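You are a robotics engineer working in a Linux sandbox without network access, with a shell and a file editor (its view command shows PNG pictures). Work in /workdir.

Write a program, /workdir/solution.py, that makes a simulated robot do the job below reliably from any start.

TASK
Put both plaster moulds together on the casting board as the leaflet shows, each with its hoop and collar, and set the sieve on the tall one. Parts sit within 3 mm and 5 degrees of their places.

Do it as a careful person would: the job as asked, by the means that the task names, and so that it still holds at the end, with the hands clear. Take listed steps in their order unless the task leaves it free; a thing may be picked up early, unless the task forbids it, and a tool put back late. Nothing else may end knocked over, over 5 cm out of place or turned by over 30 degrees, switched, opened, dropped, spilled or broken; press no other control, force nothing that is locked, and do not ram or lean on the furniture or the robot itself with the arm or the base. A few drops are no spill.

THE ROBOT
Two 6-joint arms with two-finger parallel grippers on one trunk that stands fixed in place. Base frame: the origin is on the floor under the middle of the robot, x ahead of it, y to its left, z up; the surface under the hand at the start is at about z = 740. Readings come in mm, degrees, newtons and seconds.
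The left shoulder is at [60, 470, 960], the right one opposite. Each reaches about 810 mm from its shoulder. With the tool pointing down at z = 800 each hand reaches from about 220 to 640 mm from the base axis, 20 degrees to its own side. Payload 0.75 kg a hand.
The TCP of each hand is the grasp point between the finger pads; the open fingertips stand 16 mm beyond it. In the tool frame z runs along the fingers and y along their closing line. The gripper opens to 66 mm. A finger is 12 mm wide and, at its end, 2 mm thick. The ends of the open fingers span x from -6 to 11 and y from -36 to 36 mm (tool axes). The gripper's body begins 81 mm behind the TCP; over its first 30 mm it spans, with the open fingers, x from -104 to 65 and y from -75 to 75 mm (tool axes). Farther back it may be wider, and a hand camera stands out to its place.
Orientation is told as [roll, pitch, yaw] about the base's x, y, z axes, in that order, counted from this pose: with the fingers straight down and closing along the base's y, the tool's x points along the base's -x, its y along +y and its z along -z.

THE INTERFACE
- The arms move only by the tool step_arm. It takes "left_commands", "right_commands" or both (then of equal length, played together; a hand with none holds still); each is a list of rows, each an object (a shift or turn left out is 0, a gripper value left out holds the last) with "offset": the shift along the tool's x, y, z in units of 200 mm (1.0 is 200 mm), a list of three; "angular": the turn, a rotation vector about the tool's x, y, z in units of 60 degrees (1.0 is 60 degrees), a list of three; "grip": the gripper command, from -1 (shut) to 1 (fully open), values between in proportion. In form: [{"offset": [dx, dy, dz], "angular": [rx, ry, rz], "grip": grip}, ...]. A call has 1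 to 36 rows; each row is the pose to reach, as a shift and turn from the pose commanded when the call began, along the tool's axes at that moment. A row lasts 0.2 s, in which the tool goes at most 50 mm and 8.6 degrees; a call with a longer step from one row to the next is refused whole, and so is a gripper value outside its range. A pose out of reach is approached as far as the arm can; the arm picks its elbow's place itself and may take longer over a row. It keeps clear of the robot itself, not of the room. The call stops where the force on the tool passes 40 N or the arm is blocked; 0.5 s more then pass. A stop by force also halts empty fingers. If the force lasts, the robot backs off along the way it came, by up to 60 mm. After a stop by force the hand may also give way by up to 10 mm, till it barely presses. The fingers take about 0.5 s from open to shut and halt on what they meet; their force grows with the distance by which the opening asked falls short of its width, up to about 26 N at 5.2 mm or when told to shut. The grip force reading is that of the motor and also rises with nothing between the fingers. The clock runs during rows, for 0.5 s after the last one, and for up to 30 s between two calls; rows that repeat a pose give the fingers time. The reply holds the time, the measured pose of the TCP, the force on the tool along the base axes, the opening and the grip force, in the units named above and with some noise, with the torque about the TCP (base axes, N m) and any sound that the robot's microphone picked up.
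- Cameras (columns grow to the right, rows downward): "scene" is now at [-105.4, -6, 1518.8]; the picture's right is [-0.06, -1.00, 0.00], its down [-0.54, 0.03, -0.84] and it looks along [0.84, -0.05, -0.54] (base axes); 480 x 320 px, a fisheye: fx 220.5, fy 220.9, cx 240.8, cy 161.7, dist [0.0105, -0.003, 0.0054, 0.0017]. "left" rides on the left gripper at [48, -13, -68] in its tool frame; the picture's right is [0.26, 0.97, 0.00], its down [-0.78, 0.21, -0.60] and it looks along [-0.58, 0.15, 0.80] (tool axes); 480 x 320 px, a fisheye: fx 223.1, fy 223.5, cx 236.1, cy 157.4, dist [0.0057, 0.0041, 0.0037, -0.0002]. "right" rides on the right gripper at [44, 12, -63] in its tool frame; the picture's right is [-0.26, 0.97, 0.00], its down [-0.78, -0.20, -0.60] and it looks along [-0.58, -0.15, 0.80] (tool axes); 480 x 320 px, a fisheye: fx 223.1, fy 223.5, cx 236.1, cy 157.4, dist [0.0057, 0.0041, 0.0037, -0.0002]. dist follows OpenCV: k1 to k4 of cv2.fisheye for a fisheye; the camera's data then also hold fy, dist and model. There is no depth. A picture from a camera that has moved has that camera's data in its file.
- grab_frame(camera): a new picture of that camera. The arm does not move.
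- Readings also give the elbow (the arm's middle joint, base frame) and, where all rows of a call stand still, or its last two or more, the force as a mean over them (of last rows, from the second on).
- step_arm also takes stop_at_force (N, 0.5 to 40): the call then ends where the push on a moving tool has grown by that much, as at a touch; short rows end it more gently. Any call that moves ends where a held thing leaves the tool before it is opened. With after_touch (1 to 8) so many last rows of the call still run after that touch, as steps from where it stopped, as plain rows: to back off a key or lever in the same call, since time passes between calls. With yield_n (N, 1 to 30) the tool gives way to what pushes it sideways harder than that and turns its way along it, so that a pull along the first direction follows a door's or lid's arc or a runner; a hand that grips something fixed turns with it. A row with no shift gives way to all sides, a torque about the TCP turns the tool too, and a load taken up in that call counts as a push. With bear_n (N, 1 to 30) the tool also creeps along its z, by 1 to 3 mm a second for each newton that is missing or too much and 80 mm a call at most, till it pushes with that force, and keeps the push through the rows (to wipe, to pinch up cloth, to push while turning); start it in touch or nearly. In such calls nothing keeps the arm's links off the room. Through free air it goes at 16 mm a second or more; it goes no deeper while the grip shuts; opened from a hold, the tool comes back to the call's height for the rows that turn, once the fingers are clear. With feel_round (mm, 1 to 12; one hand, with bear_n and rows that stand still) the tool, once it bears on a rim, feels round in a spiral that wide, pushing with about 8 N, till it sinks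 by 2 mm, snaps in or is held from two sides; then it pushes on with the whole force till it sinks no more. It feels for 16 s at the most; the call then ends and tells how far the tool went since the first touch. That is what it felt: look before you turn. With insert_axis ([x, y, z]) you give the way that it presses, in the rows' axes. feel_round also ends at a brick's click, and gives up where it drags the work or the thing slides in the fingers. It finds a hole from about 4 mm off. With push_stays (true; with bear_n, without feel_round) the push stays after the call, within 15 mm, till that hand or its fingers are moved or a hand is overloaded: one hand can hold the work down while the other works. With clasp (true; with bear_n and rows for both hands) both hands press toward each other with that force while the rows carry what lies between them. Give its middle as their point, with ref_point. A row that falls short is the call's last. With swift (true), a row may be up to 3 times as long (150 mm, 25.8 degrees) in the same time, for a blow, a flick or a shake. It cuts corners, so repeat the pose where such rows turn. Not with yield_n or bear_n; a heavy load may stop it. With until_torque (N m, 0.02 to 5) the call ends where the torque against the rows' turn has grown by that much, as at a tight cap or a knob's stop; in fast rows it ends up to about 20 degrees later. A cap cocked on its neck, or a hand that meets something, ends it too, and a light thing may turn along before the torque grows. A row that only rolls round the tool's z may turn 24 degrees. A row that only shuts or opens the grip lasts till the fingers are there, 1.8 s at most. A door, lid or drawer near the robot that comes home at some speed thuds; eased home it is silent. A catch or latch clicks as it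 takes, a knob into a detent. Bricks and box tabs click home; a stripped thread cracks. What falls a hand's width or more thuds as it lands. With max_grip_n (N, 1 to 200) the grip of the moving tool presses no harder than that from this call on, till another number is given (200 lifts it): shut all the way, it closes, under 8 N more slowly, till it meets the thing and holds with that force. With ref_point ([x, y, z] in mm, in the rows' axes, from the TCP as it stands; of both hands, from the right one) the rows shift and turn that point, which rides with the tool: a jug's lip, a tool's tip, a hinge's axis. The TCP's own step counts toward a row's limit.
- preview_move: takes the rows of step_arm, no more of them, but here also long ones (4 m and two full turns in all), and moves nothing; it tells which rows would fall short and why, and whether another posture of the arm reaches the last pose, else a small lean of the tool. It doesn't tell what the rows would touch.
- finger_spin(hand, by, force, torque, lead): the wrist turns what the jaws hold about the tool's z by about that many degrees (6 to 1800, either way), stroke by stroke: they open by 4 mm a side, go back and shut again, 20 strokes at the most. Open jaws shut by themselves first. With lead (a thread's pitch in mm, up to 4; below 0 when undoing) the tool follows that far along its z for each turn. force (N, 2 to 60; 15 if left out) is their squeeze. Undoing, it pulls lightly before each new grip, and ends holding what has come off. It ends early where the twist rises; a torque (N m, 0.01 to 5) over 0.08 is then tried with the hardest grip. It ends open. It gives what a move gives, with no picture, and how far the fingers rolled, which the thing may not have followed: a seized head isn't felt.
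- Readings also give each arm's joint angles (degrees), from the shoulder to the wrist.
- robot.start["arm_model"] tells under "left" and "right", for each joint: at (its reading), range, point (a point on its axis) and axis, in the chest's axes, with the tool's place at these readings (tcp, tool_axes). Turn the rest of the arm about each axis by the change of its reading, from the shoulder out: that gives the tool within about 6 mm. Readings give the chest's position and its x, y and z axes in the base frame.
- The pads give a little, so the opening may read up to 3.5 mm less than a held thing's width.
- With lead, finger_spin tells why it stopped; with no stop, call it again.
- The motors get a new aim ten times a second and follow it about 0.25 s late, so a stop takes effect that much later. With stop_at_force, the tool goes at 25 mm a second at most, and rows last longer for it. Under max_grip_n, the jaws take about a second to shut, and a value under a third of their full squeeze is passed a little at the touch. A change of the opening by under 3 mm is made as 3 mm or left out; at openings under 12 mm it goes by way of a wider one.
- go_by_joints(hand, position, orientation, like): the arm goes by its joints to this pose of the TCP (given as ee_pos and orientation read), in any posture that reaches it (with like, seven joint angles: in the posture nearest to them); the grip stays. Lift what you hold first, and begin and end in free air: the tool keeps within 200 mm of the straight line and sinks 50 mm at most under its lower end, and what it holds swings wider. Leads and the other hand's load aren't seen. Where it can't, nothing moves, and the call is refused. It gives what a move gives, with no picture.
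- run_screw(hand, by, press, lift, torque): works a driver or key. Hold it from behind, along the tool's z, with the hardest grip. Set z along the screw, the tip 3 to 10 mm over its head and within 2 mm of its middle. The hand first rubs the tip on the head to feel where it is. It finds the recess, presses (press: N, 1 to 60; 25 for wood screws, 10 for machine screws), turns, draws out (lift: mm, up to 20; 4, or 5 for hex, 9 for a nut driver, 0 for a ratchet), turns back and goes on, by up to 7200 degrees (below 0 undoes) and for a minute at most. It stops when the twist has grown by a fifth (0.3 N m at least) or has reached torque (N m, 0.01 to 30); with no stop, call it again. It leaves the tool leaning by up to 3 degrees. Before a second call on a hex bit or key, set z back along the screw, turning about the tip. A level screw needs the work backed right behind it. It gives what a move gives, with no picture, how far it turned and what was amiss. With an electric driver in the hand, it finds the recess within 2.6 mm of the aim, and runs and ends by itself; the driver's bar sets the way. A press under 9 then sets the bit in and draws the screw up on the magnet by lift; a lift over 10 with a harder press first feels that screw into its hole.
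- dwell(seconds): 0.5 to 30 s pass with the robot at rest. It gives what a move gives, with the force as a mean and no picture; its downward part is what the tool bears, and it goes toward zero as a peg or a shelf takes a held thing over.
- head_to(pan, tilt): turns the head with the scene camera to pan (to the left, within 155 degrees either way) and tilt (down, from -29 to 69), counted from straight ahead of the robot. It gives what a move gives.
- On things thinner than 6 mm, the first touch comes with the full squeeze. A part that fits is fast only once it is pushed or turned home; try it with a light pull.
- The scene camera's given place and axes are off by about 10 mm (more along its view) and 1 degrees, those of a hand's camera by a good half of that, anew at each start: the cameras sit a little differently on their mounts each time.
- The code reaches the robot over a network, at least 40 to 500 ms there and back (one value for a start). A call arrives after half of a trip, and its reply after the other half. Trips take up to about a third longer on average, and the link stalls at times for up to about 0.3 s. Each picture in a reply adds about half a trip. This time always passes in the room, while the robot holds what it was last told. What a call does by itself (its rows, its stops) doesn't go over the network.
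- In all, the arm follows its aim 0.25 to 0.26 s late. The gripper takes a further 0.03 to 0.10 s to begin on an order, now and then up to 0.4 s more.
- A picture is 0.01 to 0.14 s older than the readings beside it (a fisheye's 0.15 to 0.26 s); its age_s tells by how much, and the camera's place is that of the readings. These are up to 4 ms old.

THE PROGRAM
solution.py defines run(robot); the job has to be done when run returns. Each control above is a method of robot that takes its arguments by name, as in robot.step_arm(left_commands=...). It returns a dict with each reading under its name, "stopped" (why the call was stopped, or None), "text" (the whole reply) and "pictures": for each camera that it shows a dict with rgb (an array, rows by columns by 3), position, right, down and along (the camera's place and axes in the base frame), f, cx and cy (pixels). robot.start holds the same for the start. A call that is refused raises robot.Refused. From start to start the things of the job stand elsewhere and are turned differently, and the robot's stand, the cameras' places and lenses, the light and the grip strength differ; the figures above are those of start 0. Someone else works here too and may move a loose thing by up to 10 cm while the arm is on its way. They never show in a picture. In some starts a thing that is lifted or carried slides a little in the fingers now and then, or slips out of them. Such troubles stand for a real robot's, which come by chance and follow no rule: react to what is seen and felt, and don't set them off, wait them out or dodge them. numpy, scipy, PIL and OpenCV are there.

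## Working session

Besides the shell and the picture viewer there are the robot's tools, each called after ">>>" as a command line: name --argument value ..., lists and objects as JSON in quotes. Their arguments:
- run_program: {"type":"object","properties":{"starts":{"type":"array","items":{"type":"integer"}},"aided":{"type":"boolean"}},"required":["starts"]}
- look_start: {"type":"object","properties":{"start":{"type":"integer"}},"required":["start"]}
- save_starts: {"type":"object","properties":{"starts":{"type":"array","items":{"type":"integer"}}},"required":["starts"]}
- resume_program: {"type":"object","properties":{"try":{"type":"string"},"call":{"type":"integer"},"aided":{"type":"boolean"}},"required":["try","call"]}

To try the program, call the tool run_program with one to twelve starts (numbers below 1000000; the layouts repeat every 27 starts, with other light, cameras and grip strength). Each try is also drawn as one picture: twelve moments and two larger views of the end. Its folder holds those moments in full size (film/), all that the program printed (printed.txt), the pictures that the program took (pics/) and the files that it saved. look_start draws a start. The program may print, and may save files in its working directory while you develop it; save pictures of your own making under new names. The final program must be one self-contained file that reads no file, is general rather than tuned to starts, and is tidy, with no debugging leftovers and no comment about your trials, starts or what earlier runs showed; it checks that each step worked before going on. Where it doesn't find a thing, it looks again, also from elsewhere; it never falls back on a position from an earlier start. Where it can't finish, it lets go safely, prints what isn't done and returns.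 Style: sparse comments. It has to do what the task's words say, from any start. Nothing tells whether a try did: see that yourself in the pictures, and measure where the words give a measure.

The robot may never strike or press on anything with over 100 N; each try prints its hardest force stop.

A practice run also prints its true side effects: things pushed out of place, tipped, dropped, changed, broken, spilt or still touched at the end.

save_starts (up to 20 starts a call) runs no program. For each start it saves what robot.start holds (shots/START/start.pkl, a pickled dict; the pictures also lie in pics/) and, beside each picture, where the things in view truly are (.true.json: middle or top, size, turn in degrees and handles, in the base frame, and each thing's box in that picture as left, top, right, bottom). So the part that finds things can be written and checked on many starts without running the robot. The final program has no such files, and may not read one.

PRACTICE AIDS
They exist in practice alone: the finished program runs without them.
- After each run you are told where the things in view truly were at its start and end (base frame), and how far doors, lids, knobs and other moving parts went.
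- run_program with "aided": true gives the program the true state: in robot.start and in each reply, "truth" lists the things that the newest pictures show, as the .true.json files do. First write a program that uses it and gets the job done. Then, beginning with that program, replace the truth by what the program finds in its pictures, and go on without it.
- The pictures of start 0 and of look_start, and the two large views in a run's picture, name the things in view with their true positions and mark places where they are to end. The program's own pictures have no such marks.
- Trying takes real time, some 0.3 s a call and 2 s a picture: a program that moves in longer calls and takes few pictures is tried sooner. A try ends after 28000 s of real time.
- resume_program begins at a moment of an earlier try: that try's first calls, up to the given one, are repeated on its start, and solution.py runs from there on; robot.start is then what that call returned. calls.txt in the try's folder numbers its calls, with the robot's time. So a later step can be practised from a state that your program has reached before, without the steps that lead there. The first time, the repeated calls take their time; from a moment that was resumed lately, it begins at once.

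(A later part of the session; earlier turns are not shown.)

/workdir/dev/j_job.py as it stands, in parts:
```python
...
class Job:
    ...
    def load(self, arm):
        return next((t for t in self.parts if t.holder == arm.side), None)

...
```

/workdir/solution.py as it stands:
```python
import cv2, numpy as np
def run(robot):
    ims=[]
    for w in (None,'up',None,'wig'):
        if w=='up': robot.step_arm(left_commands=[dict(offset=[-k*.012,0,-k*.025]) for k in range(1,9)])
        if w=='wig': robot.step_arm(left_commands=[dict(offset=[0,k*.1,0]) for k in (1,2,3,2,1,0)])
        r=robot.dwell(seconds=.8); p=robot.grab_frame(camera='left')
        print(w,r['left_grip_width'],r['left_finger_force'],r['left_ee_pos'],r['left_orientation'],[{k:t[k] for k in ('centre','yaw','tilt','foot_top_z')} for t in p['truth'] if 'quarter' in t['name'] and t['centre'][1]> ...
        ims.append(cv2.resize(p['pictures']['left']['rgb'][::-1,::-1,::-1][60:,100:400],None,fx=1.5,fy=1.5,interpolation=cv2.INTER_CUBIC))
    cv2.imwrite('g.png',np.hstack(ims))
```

```bash
cd /workdir/dev; cat j_job.py z_dev.py build.py show.py
```

```text
from i_arm import *


# ----------------------------------------------------------------- the job

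# x, y, z, heading and lean of the left hand's views of the table; the right one's are mirrored.
SURVEY = [(440, 90, 975, 0, 0), (440, 190, 960, -90, 12), (500, 70, 960, -160, 22), (310, 100, 1000, 10, -5),
          (540, 170, 965, 15, 15), (330, 400, 985, 10, -10), (530, 420, 970, 0, 0), (480, 560, 975, -80, 0)]
IN_HAND = (2, 2, 2, 2, 3, 2)
SET_DOWN = (1.5, 1.5, 1.5, 1.2, 1.2, 1.5)
NUDGED = (.7, .7, .3, .3, .3, .7)


def viewpoint(side, x, y, z, heading, lean):
    bearing = np.degrees(np.arctan2(y - SHOULDER[side][1], x - SHOULDER[side][0]))
    return planar(x, y, z, bearing) @ turn('y', -lean) @ turn('z', heading - bearing) @ DOWN


class Job:
    def __init__(self, robot):
        self.robot, self.steps = robot, leaflet()
        self.places = [place for step in self.steps for place in step]
        self.world = World(['board', 'fingers', 'fingers', *(place.kind for place in self.places)])
        self.parts = self.world.things[3:]
        self.arms = {side: Arm(robot, self.world, side) for side in SIDES}

    # Seeing

    def picture(self, name):
        reply = self.robot.dwell(seconds=1.0)
        for arm in self.arms.values():
            arm.note(reply)
        picture = self.robot.grab_frame(camera=name)['pictures'][name]
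        view = View(name, picture, self.arms[name].mount, self.arms[name].width) if name in SIDES else View(name, picture)
        self.world.mask(view)
        return view

    def survey(self):
        for arm in self.arms.values():
            arm.follow([arm.joints, PARK], FAST)
        self.robot.head_to(pan=0, tilt=50)
        views = [self.picture('scene')]
        for (side, arm), sign in zip(self.arms.items(), (1, -1)):
            for x, y, z, heading, lean in SURVEY:
                arm.follow([arm.joints, inverse(side, viewpoint(side, x, sign * y, z, sign * heading, lean))], FAST)
                views.append(self.picture(side))
            arm.follow([arm.joints, PARK], FAST)
        self.calibrate(views)
        find(self.world, views)
        self.world.commit()
        self.world.clutter = clutter_distance(self.world, views)
        self.world.field = cv2.convexHull(np.vstack([apply(t.pose, t.shape.points)[:, :2] for t in self.world.standing()]).astype(np.float32))

    def calibrate(self, views):
        """Finds the board, and by it and by the fingers how the arms and the cameras really sit."""
        world, board, scene = self.world, self.world.board, views[0]
        W = world.search([scene], board, [planar(500, 0, TABLE, yaw) for yaw in range(-12, 13, 4)], lattice((130, 4), (160, 4), (0, 1)))
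        W, _ = world.refine([scene], board, W, (10, 10, 10, 1, 1, 5), (3, 2, 2))
        board.put(planar(W[0, 3], W[1, 3], TABLE, yaw_of(W)), (25, 25, .01, .01, .01, 3))
        seeming = {(scene, board): W}
        for fingers, side in zip(world.things[1:3], SIDES):
            own = [view for view in views if view.name == side][:5]
            fingers.put(np.eye(4), (.2, .1, .2, .02, .02, .02), side)
            offsets = lattice((16, 1.5), (16, 1.5), (42, 3)) @ world.camera(own[0])[:3, :3].T
            W, _ = world.refine(own[:1], fingers, world.search(own[:1], fingers, [world.hand(own[0])], offsets), (5, 5, 5, 1, 1, 1))
            world.adjust({own[0]: [fingers]}, FINE, {(own[0], fingers): W})
            world.commit()
            for view in own:
                world.mask(view)
                W = world.search([view], board, [board.pose @ turn('z', yaw) for yaw in range(-12, 13, 3)], lattice((66, 3), (66, 3), (0, 1)))
                W, agreed = world.refine([view], board, W, (20, 20, 20, 4, 4, 4), (8, 7, 6, 5, 4, 3, 3, 2))
                if agreed > .55:
                    seeming[view, board] = W
        world.adjust({view: [board] for view, _ in seeming}, (2, 3, 2, 2), seeming)
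        for view in views:
            world.mask(view)

    def look(self, arm, reaches=FINE):
        """Brings the estimate up to date with a picture from this hand; tells how well each thing in it agrees."""
        world, view = self.world, self.picture(arm.side)
        world.age()
        things = [t for t in self.parts if t.holder == arm.side] + in_sight(world, view, 380)
        world.adjust({view: things}, reaches)
        matches = {t: world.match(view, t, 2) for t in things}
        agreement = {t: m.agreed / m.seen for t, m in matches.items() if m.seen > 25}
        if min(agreement.values(), default=1) < .3:
            world.revert()
            world.adjust({view: [t for t in things if agreement.get(t, 0) >= .3]}, reaches)
        world.commit()
        arm.play, self.view = view.play, view
        return agreement

    # Moving

    def load(self, arm):
        return next((t for t in self.parts if t.holder == arm.side), None)

    def travel(self, arm, T):
        world, thing = self.world, self.load(arm)
        cloud = load_points(thing, thing.pose, arm.width) if thing else hand_points(min(round(arm.width), 66))
        legs = route(world, arm.side, arm.tool, T, cloud, others(world))
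        if legs is None:
            raise Trouble('no clear way')
        for k, leg in enumerate(legs):
            arm.follow(leg, FAST if len(leg) == 3 else 14)

    def park(self, arm):
        if abs(arm.joints - PARK).max() > 5:
            self.travel(arm, self.world.tool(arm.side, PARK))

    def lookout(self, arm, T):
        """A pose from which the hand sees the surroundings of T."""
        for distance in (110, 90, 70, 50):
            for U in (T @ shift(0, 0, -distance), shift(0, 0, distance) @ T):
                if strain(self.world.joints_for(arm.side, U)) < 8 and clearance(self.world, [U], hand_points(66), others(self.world))[0] > 14:
                    return U
        return None

    def pick(self, move, lift):
        world, arm, thing, grasp = self.world, self.arms[move.side], move.thing, move.grasp
        opening = stance(world, arm.side, thing, thing.pose, grasp)[1]
        above = self.lookout(arm, thing.pose @ grasp.pose)
        if above is not None:
            self.travel(arm, above)
            arm.grip(opening)
            self.look(arm, WIDE)
        arm.grip(opening)
        self.travel(arm, thing.pose @ grasp.pose @ shift(0, 0, -grasp.back))
        self.look(arm)
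        T = thing.pose @ grasp.pose
        arm.settle(T @ shift(0, 0, -grasp.back), tolerance=1.5)
        arm.line(shift(0, 0, 1) @ T)
        arm.settle(T, tolerance=1.2, height=1.8)
        arm.grip(grasp.width + 1)
        arm.grip(0)
        if abs(arm.width - grasp.width + 1) > 4:
            arm.grip(opening)
            arm.line(arm.tool @ shift(0, 0, -grasp.back))
            raise Trouble(f'the fingers missed the {thing.kind}')
        thing.put(inv(arm.tool) @ thing.pose, IN_HAND, arm.side)
        arm.line(shift(0, 0, lift + 2) @ arm.tool)
        self.look(arm, WIDE)

    def put(self, move, goal, entry, seat):
        """Takes the held thing over goal(), lowers it and lets go; seat is the shift by which it is eased home."""
        world, arm, thing = self.world, self.arms[move.side], move.thing
        point = apply(thing.pose, thing.shape.middle * [1, 1, 0])

        def hand(rise, home=0):
            return shift(0, 0, rise) @ goal() @ shift(-seat * (1 - home), 0, 0) @ inv(thing.pose)
        self.travel(arm, hand(entry + 6))
        thing.put(thing.pose, IN_HAND, arm.side)
        self.look(arm, WIDE)
        arm.line(hand(entry), CREEP)
        arm.settle(hand(entry), point)
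        self.look(arm)
        arm.settle(hand(entry), point)
        arm.line(shift(0, 0, arm.miss(hand(-3), point)[2]) @ arm.tool, CREEP, free=False)
        self.seated = arm.miss(hand(0), point)
        arm.relax()
        thing.put(arm.tool @ thing.pose, SET_DOWN)
        opening = stance(world, arm.side, thing, move.goal, move.grasp)[1] or move.grasp.openings[0]
        arm.grip(opening)
        arm.line(arm.tool @ shift(0, 0, -move.grasp.back))
        self.look(arm, WIDE)

    def fill(self, place):
        world = self.world
        spare = [t for t in self.parts if t.kind == place.kind and t.known and all(t is not p.thing for p in self.places)]
        goals = place.goals(world)
        moves = [plan_move(world, t, t.pose, LIFT, goals, place.entry) for t in spare]
        move = min(filter(None, moves), key=lambda move: move.cost, default=None)
        if move is None or move.cost > 9:
            detour = plan_detour(world, spare[0], LIFT, goals, place.entry)
            if detour and (not move or detour.cost + 2 < move.cost):
                self.park(self.arms[SIDES[detour.side == 'left']])
                self.pick(detour, LIFT)
                self.put(detour, lambda: detour.goal, LIFT, 0)
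                return self.fill(place)
        self.park(self.arms[SIDES[move.side == 'left']])
        k = next(k for k, goal in enumerate(goals) if goal is move.goal)
        self.pick(move, LIFT)
        self.put(move, lambda: place.goals(world)[k], place.entry, -.8 * (move.thing.shape.span < 3))
        place.thing = move.thing

    def run(self):
        self.survey()
        for place in self.places:
            self.fill(place)
        for arm in self.arms.values():
            self.park(arm)


def run(robot):
    Job(robot).run()
from j_job import *
import pickle, traceback
np.set_printoptions(suppress=True, linewidth=220, precision=1)
LOG = []; T0 = time.time(); DEV = dict(truth=[], n=0, t=0, calls=0)
def say(*a): print(f"[{DEV['calls']} {DEV['t']:.0f}s]", *a, flush=True)
class Rec:
    def __init__(s, r): s.r = r; s.start = r.start; s.Refused = r.Refused
    def __getattr__(s, name):
        f = getattr(s.r, name)
        def g(**kw):
            rep = f(**kw); DEV['calls'] += 1; DEV['t'] = rep.get('time', DEV['t'])
            if rep.get('truth'): DEV['truth'] = rep['truth']
            tx = rep.get('text', '')
            if rep.get('stopped') or 'sound' in tx or 'out of reach' in tx or 'would meet' in tx: say('TEXT', name, rep.get('stopped'), [l for l in tx.split('\n') if not l.startswith(('left_', 'right_', 'chest', 'head', 'time'))])
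            LOG.append((name, kw, dict(rep))); return rep
        return g
def overlay(w, v, label, s=2):
    im = cv2.resize(v.rgb.astype(np.uint8), None, fx=s, fy=s, interpolation=cv2.INTER_CUBIC)
    for t in w.things:
        if t.known and t.holder in (None, v.name) and t.kind != 'fingers':
            m = w.match(v, t, 2); uv = m.spots - m.offsets[:, None] * m.normals
            for u in (uv + .5) * s - .5: cv2.circle(im, (int(round(u[0] * 8)), int(round(u[1] * 8))), 7, (255, 0, 255) if t.holder else (0, 255, 0), -1, cv2.LINE_AA, 3)
    im = np.ascontiguousarray(im if v.name == 'scene' else im[::-1, ::-1]); cv2.putText(im, label, (3, 18), 0, .7, (255, 255, 0), 2); return im
def truth_of(t, W):
    c = [(np.linalg.norm(np.array(x['centre']) - apply(W, t.shape.middle)), i) for i, x in enumerate(DEV['truth']) if KIND.get(x['name']) == t.kind]
    return DEV['truth'][min(c)[1]] if c else None
def wrapm(cls, name):
    def deco(f):
        old = getattr(cls, name); setattr(cls, name, lambda self, *a, **k: f(old, self, *a, **k))
    return deco
@wrapm(Job, 'look')
def _(old, job, arm, *a, **k):
    w = job.world; before = {t: t.pose for t in job.parts if t.known}
    r = old(job, arm, *a, **k); DEV['n'] += 1
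    s = ' '.join(f'{t.kind[:2]}{"*" if t.holder else ""}:{q:.2f}' for t, q in r.items())
    say(f'look{DEV["n"]}', s, 'play', np.array2string(arm.play, precision=2))
    for t in before:
        if t.known:
            d = untwist(inv(before[t] @ shift(*t.shape.middle)) @ t.pose @ shift(*t.shape.middle))
            if t.holder or abs(d).max() > .8: say('     moved', t.kind, d)
    cv2.imwrite(f'v{DEV["n"]:03d}.jpg', overlay(w, job.view, str(DEV['n']))[..., ::-1]); return r
@wrapm(Arm, 'follow')
def _(old, arm, path, pace, *a, **k):
    q0 = arm.joints; old(arm, path, pace, *a, **k); T = arm.world.tool(arm.side, path[-1] + arm.play)
    if DEV.get('verbose'): say('   follow', pace, 'dq', np.array2string(path[-1] - q0, precision=2), 'err', np.array2string(arm.joints - path[-1], precision=2), 'miss', arm.miss(T, (0, 0, 0))[:3])
@wrapm(Arm, 'settle')
def _(old, arm, T, point=(0, 0, 0), *a, **k):
    m = arm.miss(T, point); c = DEV['calls']; old(arm, T, point, *a, **k); say('  settle', m, '->', arm.miss(T, point), DEV['calls'] - c)
@wrapm(Job, 'pick')
def _(old, job, move, *a, **k):
    say('PICK', move.thing.kind, move.side, 'at', apply(move.thing.pose, move.thing.shape.middle), 'lean %.0f w %.1f cost %.1f' % (np.degrees(np.arccos(-move.grasp.pose[2, 2])), move.grasp.width, move.cost), 'to', move.goal[:3, 3], f'real {time.time()-T0:.0f}')
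    old(job, move, *a, **k); say('  width', job.arms[move.side].width, 'inhand-nominal', untwist(move.thing.pose @ move.grasp.pose))
@wrapm(Job, 'put')
def _(old, job, move, goal, *a, **k):
    old(job, move, goal, *a, **k); t = move.thing; x = truth_of(t, t.pose)
    say('  PUT seated', job.seated, 'error', untwist(inv(goal()) @ t.pose), 'est', apply(t.pose, t.shape.middle), 'truth', x and {k: x[k] for k in x if k not in ('name', 'box', 'size', 'handles')})
@wrapm(Job, 'survey')
def _(old, job):
    old(job); say('survey', f'real {time.time()-T0:.0f}', 'board', untwist(job.world.board.pose), [(t.kind, float(round(getattr(t, 'merit', 0), 2))) for t in job.parts])
    for h in SIDES: say(job.world.state[job.world.slots[h]])
_run = run
def run(robot):
    try: _run(Rec(robot))
    except Exception: say(traceback.format_exc())
    pickle.dump(dict(start=robot.start, log=LOG), open('log.pkl', 'wb')); say(f'end real {time.time()-T0:.0f}')
import sys,re,json
mods='a_geom b_shape c_par d_view e_world f_find g_plan h_moves i_arm j_job'.split()+([] if 'final' in sys.argv else ['z_dev'])
out=''
for m in mods:
    s=open(f'/workdir/dev/{m}.py').read(); s=re.sub(r'^from [a-z]_\w+ import \*\n','',s,flags=re.M)
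    if m=='c_par':
        import c_par
        s=s[:s.index('PAR = json')]+'PAR = '+repr(c_par.PAR)+'\n'+s[s.index('BUILD = '):]
    out+=s
open('/workdir/solution.py','w').write(out)
import sys,cv2,numpy as np,glob
run=glob.glob(f'/workdir/runs/{sys.argv[1]}*')[0]; ims=[]
for a in sys.argv[2:]:
    im=cv2.imread(f'{run}/v{int(a):03d}.jpg' if a.isdigit() else sorted(glob.glob(f'{run}/film/*'))[int(a[1:])] if a[0]=='f' else f'{run}/{a}')
    ims.append(cv2.resize(im,(720,480) if len(sys.argv)<7 else (600,400),interpolation=cv2.INTER_AREA))
n=2 if len(ims)<5 else 3
while len(ims)%n and len(ims)>1: ims.append(ims[0]*0)
cv2.imwrite('/workdir/tmp/a.png',np.vstack([np.hstack(ims[i:i+n]) for i in range(0,len(ims),n)]))
```

```bash
cd /workdir; python3 -c "
import json,glob
f=sorted(glob.glob('shots/0/pics/*scene*.true.json'))[0]
d=json.load(open(f))
d=d if isinstance(d,list) else d.get('things',d)
for t in d: print({k:v for k,v in t.items() if k!='box'})
"; ls runs | tail -12; ls runs/017_start3 | head -40
```

```text
{'name': 'vase mould foot', 'centre': [570.0, 298.0, 756.0], 'size': [118.0, 118.0, 32.0], 'yaw': -4.0, 'tilt': 0, 'foot_top_z': [740.0, 772.0]}
{'name': 'vase mould quarter', 'centre': [343.0, 410.0, 790.0], 'size': [69.0, 34.0, 100.0], 'yaw': -90.0, 'tilt': 0, 'foot_top_z': [740.0, 840.0]}
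{'name': 'vase mould quarter', 'centre': [470.0, 459.0, 790.0], 'size': [69.0, 34.0, 100.0], 'yaw': 97.0, 'tilt': 0, 'foot_top_z': [740.0, 840.0]}
{'name': 'vase mould quarter', 'centre': [303.0, 12.0, 790.0], 'size': [69.0, 34.0, 100.0], 'yaw': 49.0, 'tilt': 0, 'foot_top_z': [740.0, 840.0]}
{'name': 'vase mould quarter', 'centre': [305.0, 118.0, 790.0], 'size': [69.0, 34.0, 100.0], 'yaw': -6.0, 'tilt': 0, 'foot_top_z': [740.0, 840.0]}
{'name': 'red hoop', 'centre': [682.0, 478.0, 748.0], 'size': [138.0, 98.0, 16.0], 'yaw': 105.0, 'tilt': 0, 'foot_top_z': [740.0, 756.0]}
{'name': 'vase mould collar', 'centre': [336.0, 284.0, 755.0], 'size': [81.0, 81.0, 30.0], 'yaw': -159.0, 'tilt': 0, 'foot_top_z': [740.0, 770.0]}
{'name': 'yellow slip sieve', 'centre': [360.0, -224.0, 757.0], 'size': [58.0, 58.0, 34.0], 'yaw': -6.0, 'tilt': 0, 'foot_top_z': [740.0, 774.0]}
{'name': 'egg cup mould foot', 'centre': [413.0, -381.0, 756.0], 'size': [104.0, 86.0, 32.0], 'yaw': -75.0, 'tilt': 0, 'foot_top_z': [740.0, 772.0]}
{'name': 'egg cup mould half', 'centre': [372.0, -113.0, 770.0], 'size': [72.0, 36.0, 60.0], 'yaw': 104.0, 'tilt': 0, 'foot_top_z': [740.0, 800.0]}
{'name': 'egg cup mould half', 'centre': [490.0, -181.0, 770.0], 'size': [72.0, 36.0, 60.0], 'yaw': 59.0, 'tilt': 0, 'foot_top_z': [740.0, 800.0]}
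{'name': 'blue hoop', 'centre': [604.0, -359.0, 748.0], 'size': [114.0, 74.0, 16.0], 'yaw': -6.0, 'tilt': 0, 'foot_top_z': [740.0, 756.0]}
{'name': 'egg cup mould collar', 'centre': [622.0, -201.0, 752.0], 'size': [57.0, 57.0, 24.0], 'yaw': -51.0, 'tilt': 0, 'foot_top_z': [740.0, 764.0]}
{'name': 'orange guide roller', 'centre': [580.0, -1013.0, 757.0], 'size': [18.0, 18.0, 142.0], 'yaw': -90.0, 'tilt': 90, 'foot_top_z': [748.0, 766.0]}
{'name': 'thumb nut', 'centre': [435.0, -1050.0, 747.0], 'size': [25.0, 25.0, 15.0], 'yaw': -90.0, 'tilt': 0, 'foot_top_z': [740.0, 755.0]}
{'name': 'orange guide roller', 'centre': [580.0, -1063.0, 757.0], 'size': [18.0, 18.0, 142.0], 'yaw': -90.0, 'tilt': 90, 'foot_top_z': [748.0, 766.0]}
012_start19
013_start19
014_start19
014_start3
015_start19
015_start3
016_start19
017_start22
017_start23
017_start3
018_start3
019_start3
calls.txt
film
film.png
log.pkl
pics
printed.txt
solution.py
v001.jpg
v002.jpg
v003.jpg
v004.jpg
v005.jpg
v006.jpg
v007.jpg
v008.jpg
v009.jpg
v010.jpg
v011.jpg
v012.jpg
v013.jpg
v014.jpg
v015.jpg
v016.jpg
v017.jpg
v018.jpg
v019.jpg
v020.jpg
v021.jpg
v022.jpg
v023.jpg
v024.jpg
v025.jpg
v026.jpg
```

```bash
cd /workdir/dev; cat t21.py; cat t17.py; cat off.py; cat t24.py
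```

```text
from off import *
from h_moves import *
from multiprocessing import Pool
def world_of(n):
    s=pickle.load(open(f'../shots/{n}/start.pkl','rb')); TT={}
    for c in ('scene','left','right'):
        for t in json.load(open(f'../shots/{n}/pics/000_{c}.true.json'))['things']:
            if t['name'] in KIND: TT[tuple(t['centre'])]=t
    truth=[(KIND[t['name']],true_pose(t)) for t in TT.values()]
    w=World(['board']+[k for k,_ in truth]); v=View('scene',s['pictures']['scene']); b=w.board
    W=w.search([v],b,[planar(500,0,TABLE,0)],lattice((130,4),(160,4),(0,1)))
    b.put(planar(round((W[0,3]-25)/50)*50+25,round(W[1,3]/50)*50,TABLE,0),STANDING)
    for t,(k,T) in zip(w.things[1:],truth): t.put(T,STANDING)
    bx,by=b.pose[:2,3]; X,Y=GROUND[...,0]-bx,GROUND[...,1]-by
    w.clutter=ndimage.distance_transform_edt(~((X>205)&(abs(Y)<215)|(Y>690)|(Y<-660)))*CELL
    w.field=cv2.convexHull(np.vstack([apply(t.pose,t.shape.points)[:,:2] for t in w.standing()]).astype(np.float32))
    return w
DEBUG=1
def desc(w,m):
    T=m.goal@m.grasp.pose; return f'{m.side[0]}{np.degrees(np.arccos(-T[2,2])):.0f}/{m.cost:.1f}'
def job(n):
    w=world_of(n); t0=time.time(); s=f'{n:2d} {w.board.pose[:2,3]} {len(w.things)-1} '; used=set()
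    for step in leaflet():
        for p in step:
            if any(not u.thing for u in p.supports): s+=' SKIP'; continue
            cand=[t for t in w.things if t.kind==p.kind and t not in used]; G=p.goals(w)
            if not cand: s+=' none'; continue
            M=[m for m in (plan_move(w,t,t.pose,LIFT,G,p.entry) for t in cand) if m]; m=min(M,key=lambda m:m.cost,default=None); s+=' '+p.kind[:2]+':'
            if not m or m.cost>9:
                D=[d for d in (plan_detour(w,t,LIFT,G,p.entry) for t in cand[:1]) if d]
                if D and (not m or D[0].cost+2<m.cost):
                    d=D[0]; s+=f'[{m.cost if m else 99:.0f} via {d.side[0]}{d.goal[:2,3].round()}]'; d.thing.put(d.goal,STANDING); m=plan_move(w,d.thing,d.goal,LIFT,G,p.entry)
            if not m: s+='FAIL'; DEBUG and __import__('t22').why(w,cand[0],G,p.entry); m=Move('x',cand[0],None,None,G[0],0)
            else: s+=desc(w,m)
            m.thing.put(m.goal,STANDING); p.thing=m.thing; used.add(m.thing)
    return s+f' {time.time()-t0:.0f}s'
if __name__=='__main__':
    for s in Pool(2).imap(job,[int(a) for a in sys.argv[1:]]): print(s,flush=True)
from off2 import *
from f_find import *
from multiprocessing import Pool
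def job(r):
    views,truth=load(r); views=views[:17]; w=World(['board','fingers','fingers']+[k for k,_ in truth]); calibrate(w,views); out=[r]
    t0=time.time(); find(w,views); s=f'{r} {time.time()-t0:.0f}s'
    for t in w.things[3:]:
        if not t.known: s+=f' {t.kind}:MISSING'; continue
        d,kk,T=min(((np.linalg.norm(apply(t.pose,t.shape.middle)[:2]-apply(T,SHAPES[a].middle)[:2]),a,T) for a,T in truth),key=lambda x:x[0])
        s+=f' {t.kind[:2]}:{t.merit:.2f}/'+(f'{wrap(yaw_of(t.pose)-yaw_of(T),YAW_PERIOD[kk]):.0f}' if kk==t.kind and d<12 else 'WRONG')
    D=clutter_distance(w,views); im=np.clip(D*2+60*(D>0),0,255).astype(np.uint8)[...,None].repeat(3,2)
    for t in w.standing(): im[t.shape.distance(apply(inv(t.pose),GROUND+[0,0,12]))<0]=(255,0,0)
    return s,cv2.resize(np.ascontiguousarray(im[::-1,::-1]),None,fx=1.5,fy=1.5)
if __name__=='__main__':
    R=Pool(2).map(job,['010_start127','010_start112','010_start113','010_start101','008_start0']+[f'009_start{i}' for i in (109,110,116,118,128)])
    for s,_ in R: print(s)
    tile([i for _,i in R],3,'../tmp/a.png')
import pickle,sys,glob
from e_world import *
from vis0 import tile
np.set_printoptions(suppress=True,linewidth=220,precision=2)
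def load(run):
    D=pickle.load(open(f'/workdir/runs/{run}/log.pkl','rb')); s=D['start']
    M={h:inv(read_pose(s,h))@camera_pose(s['pictures'][h]) for h in SIDES}; views=[]
    for i,l in enumerate(D['log']):
        h=l['cam']
        if run.startswith('005') and 30<=i<50: continue
        v=View(h,l['reply']['pictures'][h],M.get(h),l['last'][h+'_grip_width'] if h in SIDES else None); v.tag=l['tag']; v.id=f'{run}.{i}'; views.append(v)
    TT={tuple(t['centre']):t for t in s['truth'] if t['name'] in KIND}
    return views,[(KIND[t['name']],true_pose(t)) for t in TT.values()]
def draw(w,v,s=2,crop=(0,0,480,320),things=None,extra=()):
    im=cv2.resize(v.rgb.astype(np.uint8),None,fx=s,fy=s,interpolation=cv2.INTER_CUBIC)
    cs,_=cv2.findContours(cv2.resize(v.clear.astype(np.uint8),None,fx=s,fy=s),cv2.RETR_LIST,cv2.CHAIN_APPROX_NONE); cv2.drawContours(im,cs,-1,(0,120,255),1)
    for t,W in [(t,None) for t in things or w.things if t.known and t.holder in (None,v.name)]+list(extra):
        m=w.match(v,t,2,W); uv=m.spots-m.offsets[:,None]*m.normals
        for u in (uv+.5)*s-.5: cv2.circle(im,(int(round(u[0]*8)),int(round(u[1]*8))),7,(0,255,0) if W is None else (255,0,255),-1,cv2.LINE_AA,3)
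    im=im[crop[1]*s:crop[3]*s,crop[0]*s:crop[2]*s]
    im=np.ascontiguousarray(im if v.name=='scene' else im[::-1,::-1]); cv2.putText(im,getattr(v,'id',''),(3,14),0,.5,(255,255,0)); return im
def calibrate(w,views):
    board=w.things[0]; scene=views[0]
    W=w.search([scene],board,[planar(500,0,TABLE,a) for a in range(-12,13,4)],lattice((130,4),(160,4),(0,1)))
    W,q=w.refine([scene],board,W,(10,10,10,1,1,5),(3,2,2)); log=[q]
    board.put(planar(W[0,3],W[1,3],TABLE,yaw_of(W)),(25,25,.01,.01,.01,3)); seem={(scene,board):W}; S={scene:[board]}
    for f,h in zip(w.things[1:3],SIDES):
        f.put(np.eye(4),(.2,.1,.2,.02,.02,.02),h); V=[v for v in views if v.name==h][:5]; v=V[0]
        T=w.hand(v); W=w.search([v],f,[T],lattice((16,1.5),(16,1.5),(42,3))@w.camera(v)[:3,:3].T)
        W,q=w.refine([v],f,W,(5,5,5,1,1,1)); log.append(q)
        w.adjust({v:[f]},FINE,{(v,f):W}); w.commit()
        for v in V:
            w.mask(v); B=board.pose
            W=w.search([v],board,[B@turn('z',a) for a in range(-12,13,3)],lattice((66,3),(66,3),(0,1)))
            W,q=w.refine([v],board,W,(20,20,20,4,4,4),(8,7,6,5,4,3,3,2)); log.append(q); seem[v,board]=W; S[v]=[board]
    w.adjust(S,(2,3,2,2),seem)
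    for v in views: w.mask(v)
    print('q',np.array(log),'board',untwist(board.pose)[[0,1,5]],np.array([(lambda m:m.agreed/m.seen)(w.match(v,board,2)) for v in S]))
    return S
RUNS=['008_start0']+[f'009_start{i}' for i in (109,110,112,113,116,118,127,128)]
if __name__=='__main__':
    ims=[]
    for run in RUNS:
        views,truth=load(run); w=World(['board','fingers','fingers']+[k for k,_ in truth]); t=time.time(); calibrate(w,views)
        for h in SIDES: print('  ',w.state[w.slots[h]])
        ims+=[draw(w,views[i],1) for i in (1,9)]
    print(time.time()-t); tile(ims[:16],4,'../tmp/a.png')
from z_dev import *
import sys
D=pickle.load(open(sys.argv[1],'rb'))
for i,(n,kw,r) in list(enumerate(D['log']))[int(sys.argv[2]):int(sys.argv[3])]:
    h=sys.argv[4]
    if n!='grab_frame': print(i+1,n,len(kw.get(h+'_commands',[])),r['time'],r[h+'_ee_pos'],r[h+'_wrist_force'],r[h+'_moment'],r[h+'_grip_width'],r[h+'_finger_force'])
```

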